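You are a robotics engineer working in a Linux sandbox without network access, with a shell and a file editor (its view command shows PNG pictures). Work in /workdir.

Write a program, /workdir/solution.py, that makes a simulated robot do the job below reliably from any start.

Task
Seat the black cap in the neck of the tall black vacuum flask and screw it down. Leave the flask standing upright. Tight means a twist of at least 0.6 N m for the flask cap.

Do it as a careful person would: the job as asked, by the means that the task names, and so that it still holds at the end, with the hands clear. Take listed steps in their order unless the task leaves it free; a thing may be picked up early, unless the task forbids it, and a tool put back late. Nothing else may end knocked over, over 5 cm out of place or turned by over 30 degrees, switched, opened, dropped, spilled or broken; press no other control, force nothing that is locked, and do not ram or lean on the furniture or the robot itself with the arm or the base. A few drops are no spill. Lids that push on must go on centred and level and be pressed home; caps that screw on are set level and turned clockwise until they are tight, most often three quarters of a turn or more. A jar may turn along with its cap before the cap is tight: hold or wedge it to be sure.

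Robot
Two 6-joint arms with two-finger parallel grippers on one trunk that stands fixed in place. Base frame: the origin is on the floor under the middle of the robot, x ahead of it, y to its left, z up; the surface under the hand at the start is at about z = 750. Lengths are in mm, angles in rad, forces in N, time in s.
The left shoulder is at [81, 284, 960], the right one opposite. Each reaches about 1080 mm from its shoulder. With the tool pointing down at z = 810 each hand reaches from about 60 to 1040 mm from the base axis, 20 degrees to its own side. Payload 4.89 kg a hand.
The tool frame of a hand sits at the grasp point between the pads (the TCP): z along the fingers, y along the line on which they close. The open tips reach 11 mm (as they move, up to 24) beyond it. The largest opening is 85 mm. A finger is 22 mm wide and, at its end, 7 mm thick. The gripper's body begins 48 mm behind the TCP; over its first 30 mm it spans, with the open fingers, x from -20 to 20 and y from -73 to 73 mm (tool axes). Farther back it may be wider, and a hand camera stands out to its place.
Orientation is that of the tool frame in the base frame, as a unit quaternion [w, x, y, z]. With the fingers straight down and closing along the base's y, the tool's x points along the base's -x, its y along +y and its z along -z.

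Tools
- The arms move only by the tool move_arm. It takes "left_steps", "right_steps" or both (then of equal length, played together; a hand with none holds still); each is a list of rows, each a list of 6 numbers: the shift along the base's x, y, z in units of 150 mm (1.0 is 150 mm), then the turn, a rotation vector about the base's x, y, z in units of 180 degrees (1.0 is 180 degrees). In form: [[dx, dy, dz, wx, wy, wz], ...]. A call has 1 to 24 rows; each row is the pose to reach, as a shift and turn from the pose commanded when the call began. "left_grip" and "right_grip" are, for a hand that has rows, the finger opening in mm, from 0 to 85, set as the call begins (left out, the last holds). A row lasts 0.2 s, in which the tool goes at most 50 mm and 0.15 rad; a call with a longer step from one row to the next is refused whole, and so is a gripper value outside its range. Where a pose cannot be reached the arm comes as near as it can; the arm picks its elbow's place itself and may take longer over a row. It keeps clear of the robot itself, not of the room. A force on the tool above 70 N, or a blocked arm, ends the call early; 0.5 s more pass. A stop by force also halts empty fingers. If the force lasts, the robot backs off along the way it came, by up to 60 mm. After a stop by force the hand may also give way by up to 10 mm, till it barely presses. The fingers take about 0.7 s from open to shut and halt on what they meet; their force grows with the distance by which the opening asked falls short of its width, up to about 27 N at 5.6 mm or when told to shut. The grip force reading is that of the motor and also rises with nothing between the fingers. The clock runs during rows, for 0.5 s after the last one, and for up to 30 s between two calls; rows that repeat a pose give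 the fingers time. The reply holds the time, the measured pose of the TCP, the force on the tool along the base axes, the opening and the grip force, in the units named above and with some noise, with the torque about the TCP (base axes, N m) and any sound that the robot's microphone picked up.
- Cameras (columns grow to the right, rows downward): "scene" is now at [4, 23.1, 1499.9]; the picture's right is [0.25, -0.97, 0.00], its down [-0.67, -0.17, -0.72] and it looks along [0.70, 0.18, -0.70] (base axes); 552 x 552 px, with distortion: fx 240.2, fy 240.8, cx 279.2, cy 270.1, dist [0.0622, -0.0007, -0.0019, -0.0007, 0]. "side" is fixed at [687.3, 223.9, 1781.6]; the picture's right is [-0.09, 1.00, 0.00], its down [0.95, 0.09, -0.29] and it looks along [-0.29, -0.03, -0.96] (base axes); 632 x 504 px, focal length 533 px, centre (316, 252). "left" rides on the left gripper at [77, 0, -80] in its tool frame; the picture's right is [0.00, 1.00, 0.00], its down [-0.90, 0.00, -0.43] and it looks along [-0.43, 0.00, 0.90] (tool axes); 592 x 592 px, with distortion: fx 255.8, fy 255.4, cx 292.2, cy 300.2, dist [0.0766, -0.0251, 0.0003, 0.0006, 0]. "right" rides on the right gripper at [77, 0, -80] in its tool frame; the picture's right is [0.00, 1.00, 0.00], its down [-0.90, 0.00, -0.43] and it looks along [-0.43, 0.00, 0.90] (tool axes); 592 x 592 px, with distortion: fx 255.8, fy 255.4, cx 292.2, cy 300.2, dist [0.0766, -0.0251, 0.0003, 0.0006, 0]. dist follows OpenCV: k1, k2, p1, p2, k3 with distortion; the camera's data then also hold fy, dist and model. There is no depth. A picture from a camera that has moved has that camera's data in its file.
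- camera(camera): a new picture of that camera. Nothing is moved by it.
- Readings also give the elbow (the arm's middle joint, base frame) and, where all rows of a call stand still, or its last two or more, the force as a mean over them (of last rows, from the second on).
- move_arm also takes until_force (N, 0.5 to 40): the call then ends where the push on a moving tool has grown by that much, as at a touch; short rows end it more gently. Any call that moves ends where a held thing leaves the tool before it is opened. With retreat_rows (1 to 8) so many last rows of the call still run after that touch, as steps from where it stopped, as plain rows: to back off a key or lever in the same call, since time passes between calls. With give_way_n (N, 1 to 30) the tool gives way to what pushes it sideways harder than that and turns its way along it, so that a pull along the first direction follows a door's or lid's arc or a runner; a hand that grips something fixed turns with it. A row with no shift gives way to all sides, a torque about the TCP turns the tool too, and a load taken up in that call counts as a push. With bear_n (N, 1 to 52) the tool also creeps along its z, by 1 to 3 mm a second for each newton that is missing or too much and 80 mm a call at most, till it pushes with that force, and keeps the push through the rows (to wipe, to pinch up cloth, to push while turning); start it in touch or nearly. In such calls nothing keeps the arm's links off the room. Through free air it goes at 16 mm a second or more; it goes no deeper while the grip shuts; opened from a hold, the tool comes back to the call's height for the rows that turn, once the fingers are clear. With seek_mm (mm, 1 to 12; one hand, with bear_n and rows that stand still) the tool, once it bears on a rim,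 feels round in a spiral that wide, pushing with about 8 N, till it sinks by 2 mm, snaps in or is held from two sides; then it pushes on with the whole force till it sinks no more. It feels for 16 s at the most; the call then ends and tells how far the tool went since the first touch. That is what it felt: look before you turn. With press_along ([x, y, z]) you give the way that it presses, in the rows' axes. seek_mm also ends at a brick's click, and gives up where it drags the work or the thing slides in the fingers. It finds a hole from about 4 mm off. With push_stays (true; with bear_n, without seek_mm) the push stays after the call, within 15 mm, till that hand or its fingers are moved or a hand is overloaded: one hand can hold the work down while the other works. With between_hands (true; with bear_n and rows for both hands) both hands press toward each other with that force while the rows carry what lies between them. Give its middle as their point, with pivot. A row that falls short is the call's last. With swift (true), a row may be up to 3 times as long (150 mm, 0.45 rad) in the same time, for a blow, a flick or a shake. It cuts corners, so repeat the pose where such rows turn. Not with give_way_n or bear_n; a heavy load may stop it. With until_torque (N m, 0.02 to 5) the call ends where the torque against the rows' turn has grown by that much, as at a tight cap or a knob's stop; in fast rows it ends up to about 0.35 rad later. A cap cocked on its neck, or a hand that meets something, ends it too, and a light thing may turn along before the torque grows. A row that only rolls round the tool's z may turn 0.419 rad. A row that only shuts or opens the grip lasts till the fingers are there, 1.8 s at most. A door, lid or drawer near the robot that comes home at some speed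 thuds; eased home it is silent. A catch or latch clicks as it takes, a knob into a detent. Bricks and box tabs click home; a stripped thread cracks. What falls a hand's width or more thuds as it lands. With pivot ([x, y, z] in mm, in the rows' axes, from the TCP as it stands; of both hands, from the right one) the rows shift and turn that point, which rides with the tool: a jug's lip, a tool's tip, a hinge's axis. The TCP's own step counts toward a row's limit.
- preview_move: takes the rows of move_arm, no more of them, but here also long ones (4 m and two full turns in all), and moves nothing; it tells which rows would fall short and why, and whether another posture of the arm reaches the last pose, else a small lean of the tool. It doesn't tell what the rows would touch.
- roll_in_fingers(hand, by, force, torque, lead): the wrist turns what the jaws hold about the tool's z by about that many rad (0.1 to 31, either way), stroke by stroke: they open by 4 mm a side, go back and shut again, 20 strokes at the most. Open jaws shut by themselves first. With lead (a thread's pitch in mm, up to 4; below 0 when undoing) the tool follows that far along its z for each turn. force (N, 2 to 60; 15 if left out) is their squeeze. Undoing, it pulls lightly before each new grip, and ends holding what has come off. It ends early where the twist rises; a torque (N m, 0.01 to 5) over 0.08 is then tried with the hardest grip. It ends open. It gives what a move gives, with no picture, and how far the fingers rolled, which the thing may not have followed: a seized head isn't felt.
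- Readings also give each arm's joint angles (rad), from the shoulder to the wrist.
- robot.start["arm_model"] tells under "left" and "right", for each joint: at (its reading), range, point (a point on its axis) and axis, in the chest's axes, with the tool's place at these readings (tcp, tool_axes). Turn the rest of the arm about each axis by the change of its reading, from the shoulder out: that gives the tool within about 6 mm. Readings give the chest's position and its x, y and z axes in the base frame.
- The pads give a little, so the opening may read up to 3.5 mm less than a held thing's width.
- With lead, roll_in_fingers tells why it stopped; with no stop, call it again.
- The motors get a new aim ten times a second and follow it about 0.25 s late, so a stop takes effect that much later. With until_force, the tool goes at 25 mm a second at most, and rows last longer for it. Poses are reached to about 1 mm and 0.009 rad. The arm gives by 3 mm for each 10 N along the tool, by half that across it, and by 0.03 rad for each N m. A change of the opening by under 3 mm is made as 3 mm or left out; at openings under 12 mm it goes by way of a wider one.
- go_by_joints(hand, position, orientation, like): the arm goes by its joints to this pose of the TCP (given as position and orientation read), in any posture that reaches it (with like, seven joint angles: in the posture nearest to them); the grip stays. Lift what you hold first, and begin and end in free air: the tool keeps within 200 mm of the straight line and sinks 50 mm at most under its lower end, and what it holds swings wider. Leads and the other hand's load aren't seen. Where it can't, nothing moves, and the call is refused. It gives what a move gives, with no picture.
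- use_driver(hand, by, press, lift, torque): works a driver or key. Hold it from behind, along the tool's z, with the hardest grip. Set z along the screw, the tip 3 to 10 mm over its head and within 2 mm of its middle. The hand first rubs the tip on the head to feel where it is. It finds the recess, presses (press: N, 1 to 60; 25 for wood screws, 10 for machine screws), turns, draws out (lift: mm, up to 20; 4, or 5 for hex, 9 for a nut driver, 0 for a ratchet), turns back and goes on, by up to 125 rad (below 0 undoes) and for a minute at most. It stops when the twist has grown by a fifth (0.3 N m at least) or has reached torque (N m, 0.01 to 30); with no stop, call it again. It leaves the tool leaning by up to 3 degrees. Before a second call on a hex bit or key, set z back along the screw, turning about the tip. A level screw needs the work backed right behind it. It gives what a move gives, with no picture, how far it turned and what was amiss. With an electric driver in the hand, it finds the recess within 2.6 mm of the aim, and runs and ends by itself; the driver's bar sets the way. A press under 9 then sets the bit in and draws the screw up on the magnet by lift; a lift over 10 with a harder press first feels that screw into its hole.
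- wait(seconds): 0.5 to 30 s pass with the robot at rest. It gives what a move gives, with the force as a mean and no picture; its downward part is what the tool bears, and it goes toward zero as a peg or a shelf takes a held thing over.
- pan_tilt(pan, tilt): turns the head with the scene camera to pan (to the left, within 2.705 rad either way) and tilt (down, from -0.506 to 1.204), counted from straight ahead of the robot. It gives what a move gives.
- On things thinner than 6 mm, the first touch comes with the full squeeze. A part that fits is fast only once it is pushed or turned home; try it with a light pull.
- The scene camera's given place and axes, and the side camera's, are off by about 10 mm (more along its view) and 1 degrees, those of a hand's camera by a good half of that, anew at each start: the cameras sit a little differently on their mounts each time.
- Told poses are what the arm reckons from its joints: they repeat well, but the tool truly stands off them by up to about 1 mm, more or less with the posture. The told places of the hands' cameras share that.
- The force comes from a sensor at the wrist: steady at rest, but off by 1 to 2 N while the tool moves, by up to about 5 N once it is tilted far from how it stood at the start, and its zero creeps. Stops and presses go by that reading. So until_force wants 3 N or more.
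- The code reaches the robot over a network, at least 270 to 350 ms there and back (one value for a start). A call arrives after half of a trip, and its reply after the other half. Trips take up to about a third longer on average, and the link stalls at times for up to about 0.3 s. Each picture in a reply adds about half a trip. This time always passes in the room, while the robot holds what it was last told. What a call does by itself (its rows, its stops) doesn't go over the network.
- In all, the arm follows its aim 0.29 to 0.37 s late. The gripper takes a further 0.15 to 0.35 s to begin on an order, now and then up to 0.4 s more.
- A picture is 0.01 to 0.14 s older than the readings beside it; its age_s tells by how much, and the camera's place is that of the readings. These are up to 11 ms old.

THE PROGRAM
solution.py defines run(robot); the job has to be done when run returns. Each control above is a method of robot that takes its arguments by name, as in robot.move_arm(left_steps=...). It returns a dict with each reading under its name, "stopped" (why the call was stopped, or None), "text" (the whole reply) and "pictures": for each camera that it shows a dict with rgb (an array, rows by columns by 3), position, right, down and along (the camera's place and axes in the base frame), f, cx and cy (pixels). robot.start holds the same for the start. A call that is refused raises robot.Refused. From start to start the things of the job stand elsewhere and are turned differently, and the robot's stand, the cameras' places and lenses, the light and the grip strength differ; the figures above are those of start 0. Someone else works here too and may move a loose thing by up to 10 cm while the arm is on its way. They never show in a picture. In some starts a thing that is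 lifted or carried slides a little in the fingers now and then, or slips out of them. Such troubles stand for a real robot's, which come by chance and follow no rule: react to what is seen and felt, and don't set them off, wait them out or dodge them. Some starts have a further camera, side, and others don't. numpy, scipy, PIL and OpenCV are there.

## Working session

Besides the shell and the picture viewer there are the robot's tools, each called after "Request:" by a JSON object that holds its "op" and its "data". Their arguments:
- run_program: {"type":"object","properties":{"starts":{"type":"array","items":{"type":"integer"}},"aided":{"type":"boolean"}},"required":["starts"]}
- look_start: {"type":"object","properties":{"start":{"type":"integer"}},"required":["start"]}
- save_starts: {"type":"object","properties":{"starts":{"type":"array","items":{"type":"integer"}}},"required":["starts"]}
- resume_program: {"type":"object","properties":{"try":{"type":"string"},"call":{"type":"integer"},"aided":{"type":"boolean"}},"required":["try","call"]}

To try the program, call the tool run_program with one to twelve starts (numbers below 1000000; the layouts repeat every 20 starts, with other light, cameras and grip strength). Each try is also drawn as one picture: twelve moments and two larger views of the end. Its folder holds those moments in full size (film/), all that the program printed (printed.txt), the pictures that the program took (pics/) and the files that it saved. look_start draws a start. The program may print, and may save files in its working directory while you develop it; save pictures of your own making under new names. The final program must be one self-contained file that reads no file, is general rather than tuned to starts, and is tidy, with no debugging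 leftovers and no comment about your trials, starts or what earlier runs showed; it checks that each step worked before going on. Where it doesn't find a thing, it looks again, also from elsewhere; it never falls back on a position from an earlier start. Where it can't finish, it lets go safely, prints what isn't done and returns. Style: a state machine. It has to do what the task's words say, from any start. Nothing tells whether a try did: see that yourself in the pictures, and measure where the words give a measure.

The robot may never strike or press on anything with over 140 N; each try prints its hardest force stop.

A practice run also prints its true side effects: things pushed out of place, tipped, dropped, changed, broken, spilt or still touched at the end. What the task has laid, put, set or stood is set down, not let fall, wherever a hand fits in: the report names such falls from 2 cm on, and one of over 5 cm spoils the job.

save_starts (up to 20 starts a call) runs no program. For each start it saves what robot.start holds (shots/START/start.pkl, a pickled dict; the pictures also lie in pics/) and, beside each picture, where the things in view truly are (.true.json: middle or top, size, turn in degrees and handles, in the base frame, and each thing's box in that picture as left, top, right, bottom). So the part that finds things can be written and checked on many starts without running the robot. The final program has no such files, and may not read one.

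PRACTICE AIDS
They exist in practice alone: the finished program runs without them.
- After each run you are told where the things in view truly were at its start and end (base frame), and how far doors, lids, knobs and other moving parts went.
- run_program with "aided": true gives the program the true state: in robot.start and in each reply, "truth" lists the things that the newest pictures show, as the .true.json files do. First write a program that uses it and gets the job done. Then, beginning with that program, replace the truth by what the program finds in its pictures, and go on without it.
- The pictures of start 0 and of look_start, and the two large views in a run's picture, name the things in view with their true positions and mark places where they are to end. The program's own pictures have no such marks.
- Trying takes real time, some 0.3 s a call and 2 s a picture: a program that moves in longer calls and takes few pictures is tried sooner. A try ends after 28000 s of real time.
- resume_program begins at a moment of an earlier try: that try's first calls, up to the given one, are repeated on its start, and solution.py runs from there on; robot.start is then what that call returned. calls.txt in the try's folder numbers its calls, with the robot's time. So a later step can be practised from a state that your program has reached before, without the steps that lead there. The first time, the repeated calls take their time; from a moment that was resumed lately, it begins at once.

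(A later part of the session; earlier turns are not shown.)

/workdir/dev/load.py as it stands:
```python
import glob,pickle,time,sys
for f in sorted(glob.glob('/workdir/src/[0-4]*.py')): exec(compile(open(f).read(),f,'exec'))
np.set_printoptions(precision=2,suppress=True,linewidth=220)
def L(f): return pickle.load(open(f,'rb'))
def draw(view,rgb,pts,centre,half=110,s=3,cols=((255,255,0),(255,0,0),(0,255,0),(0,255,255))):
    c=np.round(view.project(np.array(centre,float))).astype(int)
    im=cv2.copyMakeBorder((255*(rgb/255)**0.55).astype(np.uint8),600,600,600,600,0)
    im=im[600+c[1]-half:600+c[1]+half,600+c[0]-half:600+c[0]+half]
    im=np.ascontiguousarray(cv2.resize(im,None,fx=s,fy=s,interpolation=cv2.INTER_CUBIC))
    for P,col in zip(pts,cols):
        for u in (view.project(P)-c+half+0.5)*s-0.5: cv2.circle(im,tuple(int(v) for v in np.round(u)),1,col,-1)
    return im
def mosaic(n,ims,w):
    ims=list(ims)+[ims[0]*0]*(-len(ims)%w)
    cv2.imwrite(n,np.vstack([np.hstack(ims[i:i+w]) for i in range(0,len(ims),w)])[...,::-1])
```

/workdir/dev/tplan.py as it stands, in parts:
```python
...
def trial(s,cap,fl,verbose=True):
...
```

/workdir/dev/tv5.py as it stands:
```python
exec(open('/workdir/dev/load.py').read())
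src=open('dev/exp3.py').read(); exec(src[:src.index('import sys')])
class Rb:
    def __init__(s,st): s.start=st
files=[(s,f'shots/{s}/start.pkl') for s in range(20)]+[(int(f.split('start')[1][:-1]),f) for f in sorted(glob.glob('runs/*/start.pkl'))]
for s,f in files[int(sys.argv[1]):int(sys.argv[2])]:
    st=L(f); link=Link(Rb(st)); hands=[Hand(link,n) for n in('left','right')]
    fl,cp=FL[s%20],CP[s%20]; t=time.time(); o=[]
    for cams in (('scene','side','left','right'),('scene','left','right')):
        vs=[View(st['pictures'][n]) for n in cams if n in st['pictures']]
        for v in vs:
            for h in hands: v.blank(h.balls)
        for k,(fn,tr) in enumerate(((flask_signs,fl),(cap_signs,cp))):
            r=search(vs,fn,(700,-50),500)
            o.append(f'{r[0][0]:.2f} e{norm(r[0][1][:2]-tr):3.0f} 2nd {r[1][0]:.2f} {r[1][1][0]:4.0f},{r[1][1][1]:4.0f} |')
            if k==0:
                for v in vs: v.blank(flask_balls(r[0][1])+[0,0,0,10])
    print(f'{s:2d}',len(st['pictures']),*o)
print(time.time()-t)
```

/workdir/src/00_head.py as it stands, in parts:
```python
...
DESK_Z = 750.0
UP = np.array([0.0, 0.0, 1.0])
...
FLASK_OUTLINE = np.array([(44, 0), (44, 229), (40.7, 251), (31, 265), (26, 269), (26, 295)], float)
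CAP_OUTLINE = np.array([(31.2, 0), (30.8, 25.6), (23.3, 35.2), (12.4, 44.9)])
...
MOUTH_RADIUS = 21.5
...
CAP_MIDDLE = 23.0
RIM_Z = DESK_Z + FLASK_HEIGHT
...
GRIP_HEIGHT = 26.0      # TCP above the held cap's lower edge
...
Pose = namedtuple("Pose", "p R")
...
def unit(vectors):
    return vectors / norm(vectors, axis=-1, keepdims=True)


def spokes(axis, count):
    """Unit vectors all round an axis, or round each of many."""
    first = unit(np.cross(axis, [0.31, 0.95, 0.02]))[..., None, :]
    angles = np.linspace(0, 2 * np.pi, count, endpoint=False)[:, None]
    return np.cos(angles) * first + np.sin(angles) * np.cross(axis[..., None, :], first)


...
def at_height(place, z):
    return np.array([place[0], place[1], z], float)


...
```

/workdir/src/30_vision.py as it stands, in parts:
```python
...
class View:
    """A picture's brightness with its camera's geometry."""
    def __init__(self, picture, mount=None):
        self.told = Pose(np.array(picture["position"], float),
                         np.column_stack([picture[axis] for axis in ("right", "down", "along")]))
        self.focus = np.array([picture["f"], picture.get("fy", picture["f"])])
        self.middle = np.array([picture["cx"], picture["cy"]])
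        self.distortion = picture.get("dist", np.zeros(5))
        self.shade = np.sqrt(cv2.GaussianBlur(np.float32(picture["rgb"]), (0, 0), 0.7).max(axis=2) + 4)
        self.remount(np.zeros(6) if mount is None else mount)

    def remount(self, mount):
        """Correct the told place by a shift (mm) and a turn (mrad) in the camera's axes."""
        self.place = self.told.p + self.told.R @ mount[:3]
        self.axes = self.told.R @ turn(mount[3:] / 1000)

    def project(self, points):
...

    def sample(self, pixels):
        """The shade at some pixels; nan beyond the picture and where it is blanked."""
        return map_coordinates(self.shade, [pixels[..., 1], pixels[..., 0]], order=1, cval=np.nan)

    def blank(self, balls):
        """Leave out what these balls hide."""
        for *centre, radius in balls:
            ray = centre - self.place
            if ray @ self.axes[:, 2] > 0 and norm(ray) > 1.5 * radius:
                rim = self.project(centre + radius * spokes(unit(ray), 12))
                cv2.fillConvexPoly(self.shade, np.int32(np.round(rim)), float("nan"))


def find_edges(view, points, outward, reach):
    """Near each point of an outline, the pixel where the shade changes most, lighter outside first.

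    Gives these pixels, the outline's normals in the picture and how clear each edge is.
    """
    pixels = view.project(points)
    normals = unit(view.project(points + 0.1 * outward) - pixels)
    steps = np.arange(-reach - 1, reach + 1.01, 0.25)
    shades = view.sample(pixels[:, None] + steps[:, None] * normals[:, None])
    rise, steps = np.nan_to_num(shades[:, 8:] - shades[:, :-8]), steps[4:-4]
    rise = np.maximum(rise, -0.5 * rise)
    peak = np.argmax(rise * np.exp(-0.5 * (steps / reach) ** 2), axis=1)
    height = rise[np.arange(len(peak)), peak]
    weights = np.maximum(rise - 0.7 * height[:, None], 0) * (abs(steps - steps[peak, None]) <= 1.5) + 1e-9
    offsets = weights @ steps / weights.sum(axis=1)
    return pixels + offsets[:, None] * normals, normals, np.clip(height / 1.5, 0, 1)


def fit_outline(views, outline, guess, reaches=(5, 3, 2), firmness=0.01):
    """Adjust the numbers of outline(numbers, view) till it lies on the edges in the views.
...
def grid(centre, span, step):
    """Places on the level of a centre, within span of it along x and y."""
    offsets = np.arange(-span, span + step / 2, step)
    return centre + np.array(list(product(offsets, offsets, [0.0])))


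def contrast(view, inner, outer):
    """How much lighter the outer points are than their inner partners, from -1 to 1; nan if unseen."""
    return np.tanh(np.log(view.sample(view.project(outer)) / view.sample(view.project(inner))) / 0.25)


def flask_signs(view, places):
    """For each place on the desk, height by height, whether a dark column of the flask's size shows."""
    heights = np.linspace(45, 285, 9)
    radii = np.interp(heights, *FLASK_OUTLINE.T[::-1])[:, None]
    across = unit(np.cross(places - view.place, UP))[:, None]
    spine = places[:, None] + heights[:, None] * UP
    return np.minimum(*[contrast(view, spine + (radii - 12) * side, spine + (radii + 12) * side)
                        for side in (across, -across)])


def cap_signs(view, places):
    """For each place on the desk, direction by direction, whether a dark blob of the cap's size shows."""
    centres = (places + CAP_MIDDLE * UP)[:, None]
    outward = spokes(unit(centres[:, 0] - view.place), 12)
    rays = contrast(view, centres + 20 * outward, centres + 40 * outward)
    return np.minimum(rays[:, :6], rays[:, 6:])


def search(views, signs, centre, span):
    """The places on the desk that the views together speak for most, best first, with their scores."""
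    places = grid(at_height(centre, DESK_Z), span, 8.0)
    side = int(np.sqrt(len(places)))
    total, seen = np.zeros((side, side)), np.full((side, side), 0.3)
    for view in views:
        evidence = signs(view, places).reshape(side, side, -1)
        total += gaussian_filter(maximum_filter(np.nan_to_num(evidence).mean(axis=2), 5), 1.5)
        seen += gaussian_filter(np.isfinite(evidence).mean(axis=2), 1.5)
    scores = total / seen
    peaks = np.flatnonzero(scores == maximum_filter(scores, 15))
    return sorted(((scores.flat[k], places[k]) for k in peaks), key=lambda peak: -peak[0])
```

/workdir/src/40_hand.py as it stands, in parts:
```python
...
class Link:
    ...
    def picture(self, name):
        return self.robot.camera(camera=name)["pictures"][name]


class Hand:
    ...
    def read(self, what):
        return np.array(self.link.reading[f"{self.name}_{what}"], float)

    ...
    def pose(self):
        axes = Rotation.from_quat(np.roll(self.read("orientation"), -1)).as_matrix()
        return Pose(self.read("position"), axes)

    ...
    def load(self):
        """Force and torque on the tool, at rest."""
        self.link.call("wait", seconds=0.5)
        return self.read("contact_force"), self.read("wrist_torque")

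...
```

```bash
cd /workdir && python3 - <<'EOF'
p='/workdir/src/30_vision.py'; s=open(p).read()
i=s.index('def contrast(')
s=s[:i]+'''def contrast(view, inner, outer):
    """How much lighter the outer points are than their inner partners, from -1 to 1; nan if unseen."""
    return np.tanh(np.log(view.sample(view.project(outer)) / view.sample(view.project(inner))) / 0.25)


def flask_signs(view, places):
    """For each place on the desk, part by part, whether a dark column of the flask's size shows."""
    heights = np.array([50, 95, 140, 185, 230, 280.0])
    radii = np.interp(heights, *FLASK_OUTLINE.T[::-1])[:, None]
    across = unit(np.cross(places - view.place, UP))[:, None]
    away = np.cross(UP, across)
    spine = places[:, None] + heights[:, None] * UP
    sides = np.minimum(*[contrast(view, spine + (radii - 12) * side, spine + (radii + 12) * side)
                         for side in (across, -across)])
    ends = spine[:, [0, -1]]
    beyond = ends + np.array([[-50], [25]]) * UP + np.array([[-62], [48]]) * away
    signs = np.hstack([sides, contrast(view, ends, beyond)])
    return np.where(view.hides(np.hstack([spine, ends])), np.nan, signs)


def cap_signs(view, places):
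    """For each place on the desk, direction by direction, whether a dark blob of the cap's size shows."""
    centres = (places + CAP_MIDDLE * UP)[:, None]
    outward = spokes(unit(centres[:, 0] - view.place), 12)
    rays = contrast(view, centres + 20 * outward, centres + 40 * outward)
    return np.where(view.hides(centres), np.nan, np.minimum(rays[:, :6], rays[:, 6:]))


def search(views, signs, centre, span):
    """The places on the desk that the views together speak for most, best first, with their scores."""
    places = grid(at_height(centre, DESK_Z), span, 8.0)
    side = int(np.sqrt(len(places)))
    total, seen = np.zeros((side, side)), np.full((side, side), 0.4)
    for view in views:
        evidence = signs(view, places).reshape(side, side, -1)
        share = gaussian_filter(np.isfinite(evidence).mean(axis=2), 1.5)
        ranked = np.sort(np.nan_to_num(evidence), axis=2)
        likeness = ranked @ np.linspace(2, 0, ranked.shape[2]) / ranked.shape[2]
        total += np.minimum(share, gaussian_filter(maximum_filter(likeness, 5), 1.5))
        seen += share
    scores = total / seen
    peaks = np.flatnonzero(scores == maximum_filter(scores, 15))
    return sorted(((scores.flat[k], places[k]) for k in peaks), key=lambda peak: -peak[0])
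'''
i=s.index('    def sample('); j=s.index('def find_edges')
s=s[:i]+'''    def sample(self, pixels):
        """The shade at some pixels; nan beyond the picture."""
        return map_coordinates(self.shade, [pixels[..., 1], pixels[..., 0]], order=1, cval=np.nan)

    def screen(self, balls):
        """Note what these balls hide."""
        for *centre, radius in balls:
            ray = centre - self.place
            if ray @ self.axes[:, 2] > 0 and norm(ray) > 1.5 * radius:
                rim = self.project(centre + radius * spokes(unit(ray), 12))
                cv2.fillConvexPoly(self.screened, np.int32(np.round(rim)), 1)

    def hides(self, points):
        pixels = self.project(points)
        return map_coordinates(self.screened, [pixels[..., 1], pixels[..., 0]], order=0, cval=1) > 0


'''+s[j:]
s=s.replace("        self.remount(np.zeros","        self.screened = np.zeros(self.shade.shape, np.uint8)\n        self.remount(np.zeros")
open(p,'w').write(s)
EOF
sed -i 's/v.blank(/v.screen(/g; s/\[0,0,0,10\]/[0,0,0,25]/' dev/tv5.py; python3 dev/tv5.py 0 70
```

```text
 0 4 0.65 e  6 2nd 0.08  896,-462 | 0.71 e 10 2nd 0.28  264,-494 | 0.53 e 13 2nd 0.08  896,-462 | 0.71 e 10 2nd 0.28  264,-494 |
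 1 4 0.78 e 10 2nd 0.08  400,-118 | 0.73 e  4 2nd 0.24  896,-478 | 0.74 e  7 2nd 0.15  200, 450 | 0.70 e  4 2nd 0.24  896,-478 |
 2 4 0.74 e  9 2nd 0.12  200, 338 | 0.68 e 14 2nd 0.27  928,-494 | 0.69 e 15 2nd 0.18  288, 378 | 0.66 e 16 2nd 0.29  320,-550 |
 3 4 0.78 e  1 2nd 0.14  304, 394 | 0.64 e  3 2nd 0.28  328,-502 | 0.73 e  7 2nd 0.26  208, 354 | 0.63 e  9 2nd 0.28  328,-502 |
 4 4 0.78 e  1 2nd 0.11  208, 426 | 0.72 e 22 2nd 0.24  312,-494 | 0.73 e  1 2nd 0.12  208, 426 | 0.69 e 29 2nd 0.24  312,-494 |
 5 4 0.77 e  7 2nd 0.12  360,-134 | 0.79 e 15 2nd 0.22  976,-526 | 0.72 e 16 2nd 0.09  232,-342 | 0.79 e 15 2nd 0.22  976,-526 |
 6 4 0.83 e  9 2nd 0.18  200, 314 | 0.72 e 21 2nd 0.25  328,-550 | 0.81 e  9 2nd 0.23  200,-406 | 0.71 e 21 2nd 0.20  328,-550 |
 7 4 0.82 e  3 2nd 0.25  200, 394 | 0.79 e 14 2nd 0.21  920,-454 | 0.78 e  3 2nd 0.32  200, 394 | 0.76 e 13 2nd 0.21  920,-454 |
 8 4 0.57 e  8 2nd 0.07  792,  10 | 0.81 e 13 2nd 0.23  784,-110 | 0.40 e  8 2nd 0.04  800, 274 | 0.80 e  6 2nd 0.21  808,-110 |
 9 4 0.86 e  4 2nd 0.16  200, 322 | 0.74 e  4 2nd 0.26  984,-510 | 0.84 e  4 2nd 0.17  200, 314 | 0.73 e  6 2nd 0.26  984,-510 |
10 4 0.68 e 18 2nd 0.07  200, 346 | 0.73 e 27 2nd 0.19  928,-526 | 0.61 e 19 2nd 0.07  200, 346 | 0.70 e 27 2nd 0.19  928,-526 |
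11 4 0.77 e 15 2nd 0.19  200, 410 | 0.72 e  7 2nd 0.22  896,-502 | 0.72 e 10 2nd 0.22  200, 410 | 0.71 e  7 2nd 0.26  296,-534 |
12 4 0.59 e 19 2nd 0.27  200, 354 | 0.69 e  8 2nd 0.28  320,-510 | 0.44 e 19 2nd 0.28  200, 354 | 0.67 e  8 2nd 0.28  320,-510 |
13 4 0.71 e  4 2nd 0.23  200, 394 | 0.70 e  6 2nd 0.42  872, -62 | 0.64 e  4 2nd 0.23  200, 394 | 0.70 e  6 2nd 0.25  872, -62 |
14 4 0.76 e  3 2nd 0.25  200, 290 | 0.75 e  3 2nd 0.20  960,-502 | 0.71 e  3 2nd 0.28  200, 290 | 0.77 e  5 2nd 0.20  960,-502 |
15 4 0.82 e  9 2nd 0.07  680,  10 | 0.76 e  3 2nd 0.18  264,-550 | 0.78 e  9 2nd 0.15  360, 290 | 0.72 e  3 2nd 0.18  264,-550 |
16 4 0.62 e 16 2nd 0.26  200, 378 | 0.70 e 16 2nd 0.21  320,-550 | 0.48 e 16 2nd 0.27  200, 378 | 0.64 e 16 2nd 0.32  256,-438 |
17 4 0.48 e 24 2nd 0.18  200,-382 | 0.76 e 24 2nd 0.24  200,-462 | 0.35 e 13 2nd 0.18  200,-382 | 0.75 e 17 2nd 0.30  328,-542 |
18 4 0.76 e  5 2nd 0.08  352, -46 | 0.68 e 18 2nd 0.27  968,-462 | 0.72 e 13 2nd 0.10  200, 370 | 0.70 e 25 2nd 0.27  968,-462 |
19 4 0.78 e  9 2nd 0.26  200, 314 | 0.48 e 11 2nd 0.20  328,-550 | 0.79 e  3 2nd 0.27  200, 314 | 0.57 e 30 2nd 0.20  328,-550 |
21 4 0.79 e  1 2nd 0.12  272,-134 | 0.71 e 11 2nd 0.23  888,-470 | 0.76 e  1 2nd 0.15  200, 434 | 0.69 e 11 2nd 0.23  888,-470 |
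22 4 0.61 e  5 2nd 0.22  200, 314 | 0.74 e 11 2nd 0.25  952,-518 | 0.51 e 15 2nd 0.32  208, 330 | 0.72 e 11 2nd 0.25  952,-518 |
23 4 0.80 e  9 2nd 0.21  200, 346 | 0.69 e  5 2nd 0.21  968,-550 | 0.76 e  9 2nd 0.41  200, 338 | 0.65 e  5 2nd 0.21  968,-550 |
24 4 0.79 e  8 2nd 0.16  224, 418 | 0.77 e 29 2nd 0.25  328,-518 | 0.73 e  8 2nd 0.24  200, 354 | 0.78 e 33 2nd 0.25  328,-518 |
25 4 0.75 e  9 2nd 0.07  336, 338 | 0.72 e  7 2nd 0.28  984,-526 | 0.71 e 17 2nd 0.28  336, 378 | 0.67 e 17 2nd 0.28  984,-526 |
26 4 0.68 e  9 2nd 0.09  200,-382 | 0.64 e 28 2nd 0.56  296,-550 | 0.61 e  6 2nd 0.19  200, 386 | 0.61 e 36 2nd 0.56  296,-550 |
27 4 0.82 e  5 2nd 0.12  200, 378 | 0.71 e  7 2nd 0.24  952,-462 | 0.80 e  5 2nd 0.16  200, 370 | 0.69 e 13 2nd 0.24  952,-462 |
28 4 0.61 e  8 2nd 0.07  800,-326 | 0.77 e 18 2nd 0.31  800,-142 | 0.50 e  0 2nd 0.06  800,-318 | 0.74 e 18 2nd 0.27  704,-550 |
29 4 0.84 e 11 2nd 0.07  240, 338 | 0.72 e  4 2nd 0.23  376,-510 | 0.81 e  4 2nd 0.26  200, 306 | 0.68 e  4 2nd 0.23  376,-510 |
30 4 0.70 e  7 2nd 0.09  200, 306 | 0.74 e  5 2nd 0.26  936,-550 | 0.62 e 18 2nd 0.13  200, 306 | 0.76 e 16 2nd 0.26  936,-550 |
31 4 0.75 e 10 2nd 0.18  264, 410 | 0.72 e  6 2nd 0.29  264,-534 | 0.72 e 10 2nd 0.18  264, 410 | 0.71 e  6 2nd 0.29  264,-534 |
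32 4 0.72 e  9 2nd 0.29  232, 434 | 0.70 e 11 2nd 0.24  936,-454 | 0.63 e 16 2nd 0.31  200, 394 | 0.70 e 18 2nd 0.24  936,-454 |
33 4 0.59 e  4 2nd 0.26  200, 386 | 0.73 e  6 2nd 0.29  272,-542 | 0.50 e  5 2nd 0.26  200, 386 | 0.72 e  6 2nd 0.30  272,-534 |
34 4 0.69 e  3 2nd 0.21  200, 298 | 0.71 e  5 2nd 0.19  992,-510 | 0.62 e 11 2nd 0.21  200, 298 | 0.74 e  3 2nd 0.19  992,-510 |
35 4 0.85 e  1 2nd 0.19  232, 258 | 0.73 e  3 2nd 0.15  312,-510 | 0.82 e  1 2nd 0.23  232, 242 | 0.74 e 10 2nd 0.15  312,-510 |
36 4 0.65 e  7 2nd 0.26  224, 346 | 0.77 e  5 2nd 0.34  216,-502 | 0.49 e  2 2nd 0.39  200, 338 | 0.79 e  5 2nd 0.34  216,-502 |
37 4 0.57 e 10 2nd 0.40  200, 346 | 0.77 e 12 2nd 0.25  984,-550 | 0.44 e 17 2nd 0.43  200, 338 | 0.75 e 12 2nd 0.27  328,-550 |
38 4 0.76 e  9 2nd 0.10  200, 330 | 0.74 e 14 2nd 0.22  960,-446 | 0.71 e  9 2nd 0.11  200, 330 | 0.73 e 18 2nd 0.22  960,-446 |
39 4 0.82 e 11 2nd 0.16  200, 314 | 0.73 e 24 2nd 0.23  344,-550 | 0.79 e 11 2nd 0.21  200, 306 | 0.74 e 24 2nd 0.23  344,-550 |
40 4 0.72 e  6 2nd 0.25  904,-462 | 0.72 e 10 2nd 0.24  856,-470 | 0.62 e  6 2nd 0.25  904,-462 | 0.68 e 16 2nd 0.24  856,-470 |
41 4 0.81 e  1 2nd 0.14  840,-406 | 0.77 e 16 2nd 0.23  888,-462 | 0.76 e  7 2nd 0.14  840,-406 | 0.72 e 16 2nd 0.23  888,-462 |
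42 4 0.66 e  8 2nd 0.37  304, 386 | 0.72 e 21 2nd 0.25  920,-494 | 0.57 e 13 2nd 0.41  304, 378 | 0.75 e 21 2nd 0.25  920,-494 |
43 4 0.82 e  7 2nd 0.17  200, 386 | 0.73 e  9 2nd 0.22  904,-494 | 0.78 e  7 2nd 0.33  200, 370 | 0.73 e  8 2nd 0.22  904,-494 |
44 4 0.72 e 17 2nd 0.11  224, -78 | 0.79 e 22 2nd 0.26  936,-478 | 0.71 e 11 2nd 0.42  200, 362 | 0.77 e 22 2nd 0.26  320,-502 |
45 4 0.69 e  9 2nd 0.33  208, 330 | 0.75 e 15 2nd 0.25  976,-494 | 0.62 e 16 2nd 0.33  200, 322 | 0.78 e 23 2nd 0.25  976,-494 |
46 4 0.73 e  2 2nd 0.14  312, 282 | 0.75 e 28 2nd 0.29  936,-518 | 0.70 e  2 2nd 0.34  200, 338 | 0.77 e 21 2nd 0.29  936,-518 |
47 4 0.74 e 11 2nd 0.42  200, 394 | 0.75 e  7 2nd 0.28  328,-462 | 0.66 e 11 2nd 0.42  200, 394 | 0.73 e  7 2nd 0.27  336,-470 |
48 4 0.63 e  0 2nd 0.10  200, 402 | 0.73 e 18 2nd 0.20  800,-110 | 0.52 e  8 2nd 0.09  200, 402 | 0.71 e 18 2nd 0.29  200,  50 |
49 4 0.82 e  7 2nd 0.20  200, 314 | 0.69 e  6 2nd 0.30  200,-478 | 0.79 e  7 2nd 0.43  200, 322 | 0.66 e 17 2nd 0.30  200,-478 |
50 4 0.76 e  9 2nd 0.09  288, 386 | 0.76 e 15 2nd 0.32  320,-502 | 0.72 e 11 2nd 0.14  296, 378 | 0.75 e 22 2nd 0.32  320,-502 |
51 4 0.80 e  8 2nd 0.07  200, 386 | 0.76 e 11 2nd 0.29  888,-534 | 0.76 e  4 2nd 0.16  200, 378 | 0.75 e 17 2nd 0.29  888,-534 |
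52 4 0.64 e 23 2nd 0.18  936,-430 | 0.63 e 18 2nd 0.25 1184,-550 | 0.51 e 31 2nd 0.21  928,-430 | 0.66 e 25 2nd 0.25 1184,-550 |
53 4 0.63 e  8 2nd 0.20  200,-494 | 0.77 e  6 2nd 0.32  280,-550 | 0.47 e  8 2nd 0.20  200,-494 | 0.75 e  6 2nd 0.32  280,-550 |
54 4 0.79 e  5 2nd 0.12  368,-518 | 0.78 e  5 2nd 0.14  992,-510 | 0.74 e 13 2nd 0.15  328, 250 | 0.78 e 10 2nd 0.25  984,-422 |
55 4 0.83 e 10 2nd 0.15 1008, 450 | 0.77 e  6 2nd 0.37  224,-550 | 0.79 e  7 2nd 0.19  256, 242 | 0.75 e 10 2nd 0.37  224,-550 |
56 4 0.68 e 10 2nd 0.11  200, 354 | 0.72 e  5 2nd 0.21  928,-502 | 0.63 e 18 2nd 0.14  200, 354 | 0.70 e 12 2nd 0.27  312,-542 |
57 4 0.65 e  8 2nd 0.20  200, 354 | 0.73 e 17 2nd 0.22  944,-518 | 0.57 e 33 2nd 0.22  200, 354 | 0.70 e 17 2nd 0.28  312,-550 |
58 4 0.76 e 15 2nd 0.27  200, 346 | 0.76 e  6 2nd 0.24  992,-438 | 0.72 e 19 2nd 0.29  200, 338 | 0.69 e  7 2nd 0.24  992,-438 |
59 4 0.75 e  9 2nd 0.26  200, 298 | 0.70 e  8 2nd 0.31  376,-550 | 0.73 e 13 2nd 0.50  200, 298 | 0.72 e  8 2nd 0.31  376,-550 |
60 4 0.64 e  6 2nd 0.16  200, 418 | 0.69 e 10 2nd 0.25  272,-510 | 0.54 e 18 2nd 0.16  200, 418 | 0.71 e 21 2nd 0.25  272,-510 |
61 4 0.78 e  1 2nd 0.11  200, 258 | 0.70 e 11 2nd 0.22  264,-494 | 0.74 e  9 2nd 0.10  224, 402 | 0.62 e 11 2nd 0.22  856,-438 |
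62 4 0.81 e  3 2nd 0.08  208,-462 | 0.75 e 14 2nd 0.24  936,-518 | 0.77 e  3 2nd 0.11  200,-334 | 0.72 e 14 2nd 0.24  936,-518 |
63 4 0.80 e  1 2nd 0.09  232, 402 | 0.74 e  8 2nd 0.25  912,-502 | 0.77 e  7 2nd 0.29  200, 354 | 0.71 e  8 2nd 0.25  912,-502 |
64 4 0.82 e 11 2nd 0.21  200, 378 | 0.75 e 16 2nd 0.24  312,-486 | 0.82 e  7 2nd 0.21  200, 378 | 0.74 e 22 2nd 0.24  312,-486 |
65 4 0.70 e  7 2nd 0.20  200, 298 | 0.80 e 17 2nd 0.27  992,-502 | 0.62 e  9 2nd 0.23  200, 290 | 0.78 e 17 2nd 0.27  992,-502 |
66 4 0.77 e  6 2nd 0.28  200, 370 | 0.69 e 21 2nd 0.33  304,-550 | 0.73 e  6 2nd 0.31  200, 362 | 0.69 e 28 2nd 0.33  304,-550 |
67 4 0.64 e  9 2nd 0.21  200, 354 | 0.78 e 13 2nd 0.25  928,-470 | 0.57 e  9 2nd 0.27  200, 362 | 0.79 e 12 2nd 0.25  928,-470 |
68 4 0.64 e 18 2nd 0.05  800,-286 | 0.70 e 24 2nd 0.22  696,-550 | 0.53 e 18 2nd 0.05  800,-286 | 0.69 e 24 2nd 0.22  696,-550 |
69 4 0.85 e  7 2nd 0.12  200, 322 | 0.77 e 11 2nd 0.23  984,-518 | 0.81 e  7 2nd 0.17  216, 330 | 0.74 e 11 2nd 0.23  984,-518 |
3.000208854675293
```

```bash
cd /workdir && cat >> src/30_vision.py <<'EOF'


def mouth_outline(place, radius=MOUTH_RADIUS):
    outward = spokes(UP, 72)
    return at_height(place, RIM_Z) + radius * outward, outward


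def find_mouth(view, near, span):
    """The middle of the flask's black mouth within span of a guess, or None."""
    centres, outward = grid(at_height(near, RIM_Z), span, 2.0)[:, None], spokes(UP, 20)
    rays = contrast(view, centres + (MOUTH_RADIUS - 3) * outward, centres + (MOUTH_RADIUS + 2.5) * outward)
    guess = centres[np.argmax(np.nan_to_num(rays).mean(axis=1)), 0]
    place, _ = fit_outline([view], lambda trial, _: mouth_outline(trial), guess[:2])
    ring = mouth_outline(place, MOUTH_RADIUS - 3)[0], mouth_outline(place, MOUTH_RADIUS + 2.5)[0]
    return at_height(place, RIM_Z) if np.mean(contrast(view, *ring) > 0.4) > 0.7 else None


def fit_mount(views, mouths):
    """How a hand camera truly sits and where the mouth is, from views of it; None if they disagree."""
    def outline(numbers, view):
        view.remount(numbers[:6])
        return mouth_outline(numbers[6:])

    def misses(numbers):
        return np.concatenate([view.project(outline(numbers, view)[0].mean(axis=0)) - pixel
                               for view, pixel in zip(views, pixels)] + [numbers[:6] / 30])

    pixels = [view.project(mouth) for view, mouth in zip(views, mouths)]
    guess = least_squares(misses, np.append(np.zeros(6), np.mean(mouths, axis=0)[:2])).x
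    numbers, shares = fit_outline(views, outline, guess, reaches=(3, 2, 2), firmness=0.1)
    return (numbers[:6], at_height(numbers[6:], RIM_Z)) if shares.min() > 0.55 else None


def cap_outline(foot, axis, view):
    """The cap's outline as a view sees it, with the outward directions."""
    outward = spokes(unit(foot + CAP_MIDDLE * axis - view.place), 72)
    for _ in range(3):
        along = outward @ axis
        across = outward - np.outer(along, axis)
        reaches = np.column_stack([norm(across, axis=1), along]) @ CAP_OUTLINE.T
        radii, heights = CAP_OUTLINE[np.argmax(reaches, axis=1)].T
        points = foot + radii[:, None] * unit(across) + np.outer(heights, axis)
        rays = unit(points - view.place)
        outward = unit(outward - np.sum(outward * rays, axis=1, keepdims=True) * rays)
    return points, outward


def sharpness(view, points, outward, width):
    """How clear an edge lies under each of some outlines, from 0 to 1."""
    rise = view.sample(view.project(points + width * outward)) - view.sample(view.project(points - width * outward))
    return np.nan_to_num(np.tanh(np.maximum(rise, -0.5 * rise) / 1.5)).mean(axis=-1)


def find_held_cap(view, pose):
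    """The middle of the lower edge of the upright cap between the fingers, or None."""
    def outline(foot, view):
        points, outward = cap_outline(foot, UP, view)
        return points[free], outward[free]

    foot, ahead = pose.p - GRIP_HEIGHT * UP, np.cross(UP, pose.R[:, 1])
    outward = cap_outline(foot, UP, view)[1]
    free = abs(outward @ pose.R[:, 1]) < 0.85
    trials = []
    for rise, side in product(np.arange(-22, 9, 1.0), (-1, 0, 1)):
        middle = foot + rise * UP + side * pose.R[:, 1]
        points, outward = outline(middle, view)
        shifts = np.outer(np.arange(-10, 10.1, 0.7), ahead)
        scores = sharpness(view, points + shifts[:, None], outward, 0.8)
        trials.append((scores.max(), middle + shifts[np.argmax(scores)]))
    foot, (share,) = fit_outline([view], outline, max(trials, key=lambda trial: trial[0])[1], reaches=(3, 2, 2))
    return foot, share
EOF
cat > dev/tv6.py <<'EOF'
exec(open('/workdir/dev/load.py').read())
M=L('dev/mounts.pkl')
for r in M:
    o=[]; 
    for tag in('held60','held200','held345','aim','seated'):
        f=glob.glob(r+f'/*_{tag}.pkl')
        if not f: continue
        d=L(f[0]); v=View(d['pic'],M[r][:6]); P=Pose(*d['tcp'])
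        if d['width']<50: continue
        t=time.time(); foot,sh=find_held_cap(v,P); t=time.time()-t
        c=d['truth']['flask cap']; tr=np.array(c['centre'])-23*UP
        o.append(f"{P.R.T@(foot-P.p)-[0,0,26]} {sh:.2f} z{(P.R.T@(tr-P.p))[2]-26:.0f}")
        if tag=='aim':
            m=find_mouth(v,d['truth']['vacuum flask']['centre'],30); R0=P.R
            o.append(f"relerr {P.R.T[:2]@((foot-m)-(tr-np.array(d['truth']['vacuum flask']['centre'])))}")
        if tag=='seated': o.append(f'vs mouth {P.R.T@(foot-m)}')
    print(r[-2:],' | '.join(o))
print(t)
EOF
python3 dev/tv6.py
```

```text
21 [-0.44 -0.89  0.29] 0.94 z-0 | [-0.57 -0.94  0.69] 0.92 z1 | [-0.6  -1.07  0.94] 0.90 z0 | [0.43 0.81 0.02] 0.88 z0 | relerr [-0.52 -0.27] | [-4.    1.2   2.94] 0.44 z1 | vs mouth [-4.34  0.19 20.34]
22 [-1.22 -0.59  0.54] 0.98 z1 | [-1.55 -0.94  0.72] 0.82 z0 | [-1.46 -0.9   0.7 ] 0.67 z0 | [ 0.05 -1.12  1.08] 0.90 z1 | relerr [-0.91  0.36] | [-5.33 -1.51  4.6 ] 0.44 z1 | vs mouth [-5.91 -0.26 21.71]
23 [-1.87  0.07  0.99] 0.98 z1 | [-1.67  0.05  0.98] 0.90 z2 | [-1.93  0.13  1.42] 0.86 z2 | [-0.54 -1.32  0.19] 0.90 z0 | relerr [-0.81 -0.54] | [-0.89 -1.6   0.17] 0.52 z1 | vs mouth [-0.91 -0.29 16.97]
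24 [-1.25 -0.91  1.24] 0.98 z1 | [-1.13 -1.09  1.29] 0.86 z1 | [-1.41 -0.86  1.68] 0.76 z1 | [-1.    0.41  1.94] 0.53 z1 | relerr [ 0.43 -0.01] | [-1.64  0.76  2.3 ] 0.37 z1 | vs mouth [-1.49  0.1  19.2 ]
25 [-1.4   0.02 -0.01] 0.94 z-0 | [-1.14 -0.09 -0.42] 0.76 z-1 | [-1.57 -0.16 -0.17] 0.83 z-1 | [ 1.94 -0.74 13.38] 0.88 z13 | relerr [-0.23  0.56] | [ 0.41 -0.57 14.33] 0.46 z13 | vs mouth [-2.25  0.27 19.01]
26 [-1.16  1.14  0.91] 0.96 z1
27 [-2.02  0.33  0.2 ] 0.88 z0 | [-2.1   0.2   2.66] 0.76 z2 | [-1.31  0.44 13.14] 0.78 z13 | [ 0.44 -0.52 13.12] 0.82 z13 | relerr [-0.74 -0.29] | [-9.56  0.7   2.49] 0.49 z13 | vs mouth [-9.92  0.95  7.59]
28 [-0.63  1.2   0.22] 0.96 z0 | [-1.01  1.18  1.1 ] 0.85 z1 | [-0.45  1.44  0.55] 0.75 z1 | [-2.36  0.65  0.44] 0.90 z1 | relerr [-0.29 -0.1 ] | [-2.8   0.88  0.93] 0.48 z1 | vs mouth [-0.6   1.3  18.13]
29 [0.75 0.44 0.6 ] 0.98 z1 | [0.2  0.46 6.49] 0.96 z6 | [0.1  0.75 6.33] 0.88 z6 | [-0.98  0.18  5.48] 0.81 z6 | relerr [-0.37  0.16] | [-10.17   2.14  -3.37] 0.48 z6 | vs mouth [-10.35   1.88   8.43]
30 [ 1.   -0.86  0.34] 0.92 z1 | [ 0.8  -0.82  0.02] 0.80 z0 | [ 0.7  -0.69  0.47] 0.73 z1 | [-0.65  0.93 -0.16] 0.90 z-0 | relerr [-0.06  0.02] | [-1.02  0.64  0.05] 0.43 z0 | vs mouth [-1.03 -0.87 17.74]
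31 [0.66 0.52 1.03] 0.98 z1 | [0.94 0.13 1.15] 0.88 z1 | [0.62 0.42 0.79] 0.84 z1 | [-0.77  0.38  1.85] 0.68 z1 | relerr [-0.84 -1.05] | [-0.5   0.75  1.51] 0.52 z1 | vs mouth [-0.59  0.62 18.51]
32 [-0.74  1.28 -0.35] 0.98 z-0 | [-0.56  0.77 -0.89] 0.73 z0 | [-0.89  0.54  0.04] 0.80 z0 | [-2.3   0.26 -1.14] 0.90 z0 | relerr [-0.45  0.56] | [-6.45 -0.27  2.42] 0.42 z-0 | vs mouth [-4.99 -0.25 20.53]
33 [-0.16 -0.81  0.82] 0.92 z0
0.2973504066467285
```

```bash
cd /workdir && cat > /tmp/a.py <<'EOF'
exec(open('/workdir/dev/load.py').read())
for r in ('runs/011_start21','runs/012_start28'):
  for f in sorted(glob.glob(r+'/[01]*.pkl'))[:17]:
    d=L(f); P=Pose(*d['tcp']); v=View(d['pic'])
    print(f[-14:],P.R.T@(v.place-P.p),v.place-P.p-P.R@[77,0,-80],(P.R.T@v.axes[:,2]).round(4).tolist(), P.p)
EOF
python3 /tmp/a.py
```

```text
1/00_view0.pkl [ 76.87  -0.66 -79.49] [-0.25 -0.63 -0.5 ] [-0.43, 0.0017, 0.9028] [ 497.2  -21.3 1214.9]
1/01_view1.pkl [ 76.99  -1.22 -79.49] [-0.65 -1.03 -0.5 ] [-0.4301, 0.0017, 0.9027] [ 452.3  -72.9 1165.3]
1/02_view2.pkl [ 76.82  -1.31 -79.51] [-0.55 -1.2  -0.5 ] [-0.4299, 0.002, 0.903] [ 527.4   42.8 1165.3]
1/03_view3.pkl [ 77.87  -0.43 -79.55] [-0.46 -0.86 -0.45] [-0.4295, 0.0013, 0.9031] [ 479.2   46.1 1119.6]
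1/04_view4.pkl [ 75.76  -0.55 -79.3 ] [-0.79 -1.1  -0.7 ] [-0.4287, 0.0008, 0.9035] [ 429.2  -31.7 1119.9]
1/05_view5.pkl [ 77.14  -1.2  -79.51] [-0.77 -0.94 -0.49] [-0.4313, 0.0017, 0.9022] [ 539.9  -48.2 1135.4]
1/06_view6.pkl [ 76.73  -1.32 -79.33] [-0.48 -1.26 -0.67] [-0.4295, 0.0017, 0.9032] [ 430.4   23.  1124.3]
1/07_view7.pkl [ 77.07  -1.13 -79.32] [-0.66 -0.91 -0.69] [-0.4312, 0.0017, 0.9022] [ 481.2  -10.1 1120.4]
08_caphigh.pkl [ 77.39  -1.27 -79.3 ] [-0.67 -1.15 -0.7 ] [-0.4304, 0.0016, 0.9026] [ 550.3  170.1 1121. ]
/09_cap150.pkl [ 77.34  -1.34 -79.3 ] [-0.63 -1.23 -0.7 ] [-0.4307, 0.0016, 0.9025] [549.5 170.3 926. ]
1/10_cap60.pkl [ 77.05  -1.28 -79.2 ] [-0.33 -1.23 -0.8 ] [-0.4306, 0.0021, 0.9026] [549.9 169.3 836.3]
1/11_held0.pkl [ 77.26  -1.22 -79.3 ] [-0.53 -1.13 -0.7 ] [-0.4309, 0.002, 0.9024] [549.6 169.9 776.1]
/12_held60.pkl [ 77.26  -1.22 -79.4 ] [-0.53 -1.13 -0.6 ] [-0.4306, 0.0017, 0.9025] [549.8 169.9 835.9]
13_held200.pkl [ 77.24  -1.32 -79.  ] [-0.53 -1.23 -1.  ] [-0.4308, 0.0019, 0.9024] [550.  170.  976.6]
14_held345.pkl [ 77.34  -1.34 -79.  ] [-0.63 -1.23 -1.  ] [-0.4308, 0.0016, 0.9025] [ 549.9  170.  1120.4]
t21/15_aim.pkl [ 78.13   0.53 -79.2 ] [-0.58 -1.1  -0.8 ] [-0.4311, -0.0001, 0.9023] [ 442.    67.4 1120.1]
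/16_seated.pkl [ 77.81   0.36 -79.3 ] [-0.4  -0.79 -0.7 ] [-0.4323, 0.0008, 0.9018] [ 438.9   15.8 1053.6]
8/00_view0.pkl [ 78.29   0.95 -78.75] [-1.19  0.7  -1.49] [-0.4307, -0.0013, 0.9025] [ 735.9 -126.8 1225.9]
8/01_view1.pkl [ 77.91   0.65 -78.7 ] [-1.03  0.43 -1.3 ] [-0.4311, 0.0001, 0.9023] [ 778.4 -188.6 1165.2]
8/02_view2.pkl [ 78.08   0.09 -78.86] [-1.07 -0.15 -1.15] [-0.4295, 0.0011, 0.9031] [ 746.9  -52.1 1164.8]
8/03_view3.pkl [ 76.71   1.41 -78.76] [-1.36  0.49 -1.23] [-0.4306, -0.0009, 0.9026] [ 710.8  -84.8 1120.3]
8/04_view4.pkl [ 78.13  -0.76 -78.69] [-1.28  0.5  -1.3 ] [-0.4304, 0.0013, 0.9027] [ 732.5 -175.1 1120.1]
8/05_view5.pkl [ 78.29   0.63 -79.11] [-1.18  0.38 -1.14] [-0.429, -0.0005, 0.9033] [ 800.  -112.4 1157.7]
8/06_view6.pkl [ 78.05   0.54 -78.73] [-1.14  0.29 -1.28] [-0.4299, -0.0003, 0.9028] [ 694.1 -135.8 1125.1]
8/07_view7.pkl [ 78.39   0.32 -78.61] [-1.43  0.01 -1.39] [-0.4313, 0.0012, 0.9023] [ 753.3 -122.8 1119.5]
08_caphigh.pkl [ 77.42   0.8  -79.14] [-0.87  0.26 -0.86] [-0.4298, -0.0015, 0.903] [ 449.7  170.7 1120.8]
/09_cap150.pkl [ 77.62   0.86 -78.84] [-1.05  0.16 -1.16] [-0.4306, 0.0009, 0.9025] [450.3 169.5 926.2]
8/10_cap60.pkl [ 77.52   1.15 -78.77] [-1.19  0.43 -1.22] [-0.4316, -0.001, 0.9021] [449.7 170.1 835.9]
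8/11_held0.pkl [ 77.61   0.98 -78.88] [-1.12  0.25 -1.13] [-0.4317, 0.0006, 0.902] [449.8 170.1 776.1]
/12_held60.pkl [ 77.65   1.15 -78.77] [-1.28  0.34 -1.22] [-0.4319, -0.0, 0.9019] [450.1 169.8 836.3]
13_held200.pkl [ 77.2    1.14 -78.64] [-0.95  0.65 -1.36] [-0.4294, -0.0004, 0.9032] [449.8 169.7 975.6]
14_held345.pkl [ 77.63   1.46 -78.24] [-1.48  0.58 -1.76] [-0.4312, -0.0015, 0.9023] [ 450.   170.1 1121.8]
t28/15_aim.pkl [ 76.06   0.62 -78.84] [-1.1   0.26 -1.16] [-0.4318, 0.0002, 0.902] [ 670.3  -97.1 1119.5]
/16_seated.pkl [ 75.89   0.7  -78.79] [-1.26  0.34 -1.22] [-0.4306, 0.0008, 0.9026] [ 704.6 -134.8 1053.8]
```

```bash
cd /workdir && cat >> dev/load.py <<'EOF'
def V(d,mount=None):
    P=Pose(*d['tcp']); return View(dict(d['pic'],position=P.p+P.R@[77,0,-80]),mount)
EOF
cat > dev/tv2.py <<'EOF'
exec(open('/workdir/dev/load.py').read())
out={}
for r in sorted(glob.glob('runs/01[12]_*')):
    ds=[L(f) for f in sorted(glob.glob(r+'/*_view*.pkl'))]
    tf=np.array(ds[0]['truth']['vacuum flask']['centre']); t=time.time()
    views=[V(d) for d in ds]
    ms=[find_mouth(v,tf+5,40) for v in views]
    mount,m=fit_mount(views,ms)
    print(r,mount,'err',(m-tf)[:2],np.array([(find_mouth(V(d,mount),tf,10)-m)[:2] for d in ds]).std(0),round(time.time()-t,1))
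    out[r]=mount
pickle.dump(out,open('dev/mounts.pkl','wb'))
EOF
python3 dev/tv2.py; sed -i "s/v=View(d\['pic'\],M\[r\]\[:6\])/v=V(d,M[r])/; s/,'seated'):/):/" dev/tv6.py; python3 dev/tv6.py
```

```text
runs/011_start21 [-1.96  2.85 -1.9  -6.72 -5.53  9.02] err [-0.36 -0.33] [0.11 0.16] 2.3
runs/012_start22 [  7.52  -3.74  -6.69  -9.79 -10.54  -0.9 ] err [0.56 0.01] [0.07 0.22] 2.5
runs/012_start23 [  6.92  -0.71  10.91 -10.28  -6.63 -16.39] err [ 0.37 -0.06] [0.15 0.26] 3.0
runs/012_start24 [-2.15  5.19 -1.28 -5.97  5.92 -6.48] err [0.18 0.25] [0.13 0.13] 2.7
runs/012_start25 [-0.55 -2.3   5.56 -9.2  15.66 -9.55] err [-0.24  0.37] [0.2  0.18] 2.8
runs/012_start26 [-1.83 -7.21 -3.94 -9.04 -4.87 -9.08] err [-0.41  0.74] [0.17 0.08] 2.1
runs/012_start27 [-4.49 -2.07 -0.78 -6.58 -5.04 -0.82] err [-0.75  0.04] [0.2  0.09] 2.2
runs/012_start28 [-2.87  0.85 -3.1  -2.44  1.83 -3.82] err [0.72 0.85] [0.24 0.31] 2.5
runs/012_start29 [ 0.35 -2.09 -9.87 -4.23  2.32  1.55] err [-0.54  0.  ] [0.22 0.17] 2.7
runs/012_start30 [ 9.3  -2.47  1.77 -9.97  2.85 -2.3 ] err [-0.36  0.06] [0.98 0.88] 2.6
runs/012_start31 [-2.92 -4.03 -1.54 -3.95 -8.42  1.31] err [-0.77  0.02] [0.11 0.24] 2.4
runs/012_start32 [ 6.1   2.63 -3.96 -9.61  8.79 -1.46] err [0.05 0.03] [0.07 0.26] 2.8
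runs/012_start33 [ 1.58  3.96  5.62  1.67  1.44 -1.58] err [0.57 0.76] [0.17 0.17] 2.4
21 [-1.07  0.15  0.52] 0.94 z-0 | [-1.17  0.2   0.51] 0.92 z1 | [-1.3   0.09  0.76] 0.88 z0 | [-1.07  0.09  0.04] 0.88 z0 | relerr [-0.63 -0.36]
22 [-1.21  0.06  1.02] 0.96 z1 | [-0.96 -0.06  1.06] 0.80 z0 | [-1.07 -0.06  1.29] 0.66 z0 | [-1.01  0.28  1.44] 0.90 z1 | relerr [-1.23  0.63]
23 [-1.19 -0.33  1.04] 0.98 z1 | [-1.22 -0.41  1.12] 0.88 z2 | [-1.09 -0.31  1.52] 0.88 z2 | [-0.92 -0.62  0.85] 0.90 z0 | relerr [-0.87 -0.78]
24 [-1.49  0.25  1.2 ] 0.98 z1 | [-1.62 -0.12  1.46] 0.86 z1 | [-1.65  0.31  1.24] 0.76 z1 | [-1.88 -0.23  1.9 ] 0.53 z1 | relerr [0.44 0.06]
25 [-0.26  0.28  0.02] 0.94 z-0 | [-0.18  0.07  0.09] 0.76 z-1 | [-0.29  0.44 -0.06] 0.82 z-1 | [ 1.89  0.03 13.81] 0.88 z13 | relerr [-0.27  0.56]
26 [-0.95  0.51  1.2 ] 0.96 z1
27 [-1.46 -0.06  0.99] 0.86 z0 | [-1.64 -0.01  3.44] 0.80 z2 | [-0.55 -0.37 14.21] 0.80 z13 | [-0.6  -0.12 14.07] 0.82 z13 | relerr [-1.02 -0.3 ]
28 [-1.37 -0.2   0.75] 0.98 z0 | [-1.28 -0.2   1.48] 0.86 z1 | [-1.17 -0.26  0.57] 0.75 z1 | [-1.49 -0.22  1.02] 0.90 z1 | relerr [-0.32 -0.23]
29 [ 0.01 -0.09  0.59] 0.96 z1 | [-0.21  0.15  6.36] 0.94 z6 | [-0.4   0.02  6.62] 0.88 z6 | [0.26 0.13 5.45] 0.83 z6 | relerr [-0.21  0.21]
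30 [ 0.27 -0.18  0.35] 0.92 z1 | [ 0.17 -0.2   0.17] 0.79 z0 | [-0.   -0.14  0.32] 0.73 z1 | [ 0.15 -0.   -0.25] 0.90 z-0 | relerr [0.01 0.07]
31 [-0.15  0.55  1.23] 0.98 z1 | [-0.26  0.43  1.5 ] 0.88 z1 | [-0.1   0.58  1.15] 0.84 z1 | [-0.76 -0.19  1.9 ] 0.68 z1 | relerr [-0.96 -1.04]
32 [-1.33 -0.14 -0.07] 0.98 z-0 | [-1.29 -0.34 -0.33] 0.69 z0 | [-1.46 -0.45  0.33] 0.82 z0 | [-1.35 -0.15 -0.48] 0.90 z0 | relerr [-0.6   0.58]
33 [-1.21  0.02  0.65] 0.92 z0
0.34876537322998047
```

```bash
cd /workdir && cat > /tmp/a.py <<'EOF'
exec(open('/workdir/dev/load.py').read())
M=L('dev/mounts.pkl'); ims=[]
for r in ('runs/012_start30','runs/012_start33','runs/012_start23'):
    for f in sorted(glob.glob(r+'/*_view*.pkl')):
        d=L(f); v=V(d,M[r]); tf=np.array(d['truth']['vacuum flask']['centre']); m=find_mouth(v,tf,10)
        print(f,(m-tf)[:2]); ims.append(draw(v,d['pic']['rgb'],[mouth_outline(m)[0][::2]],m,60,2))
mosaic('pics/m.png',ims,8)
EOF
python3 /tmp/a.py | head -8
```

```text
runs/012_start30/00_view0.pkl [-0.28 -0.15]
runs/012_start30/01_view1.pkl [2.5  2.72]
runs/012_start30/02_view2.pkl [-0.37  0.52]
runs/012_start30/03_view3.pkl [-0.25  0.03]
runs/012_start30/04_view4.pkl [-0.28 -0.02]
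runs/012_start30/05_view5.pkl [-0.4  -0.06]
runs/012_start30/06_view6.pkl [-0.89  0.56]
runs/012_start30/07_view7.pkl [-0.41  0.24]
```

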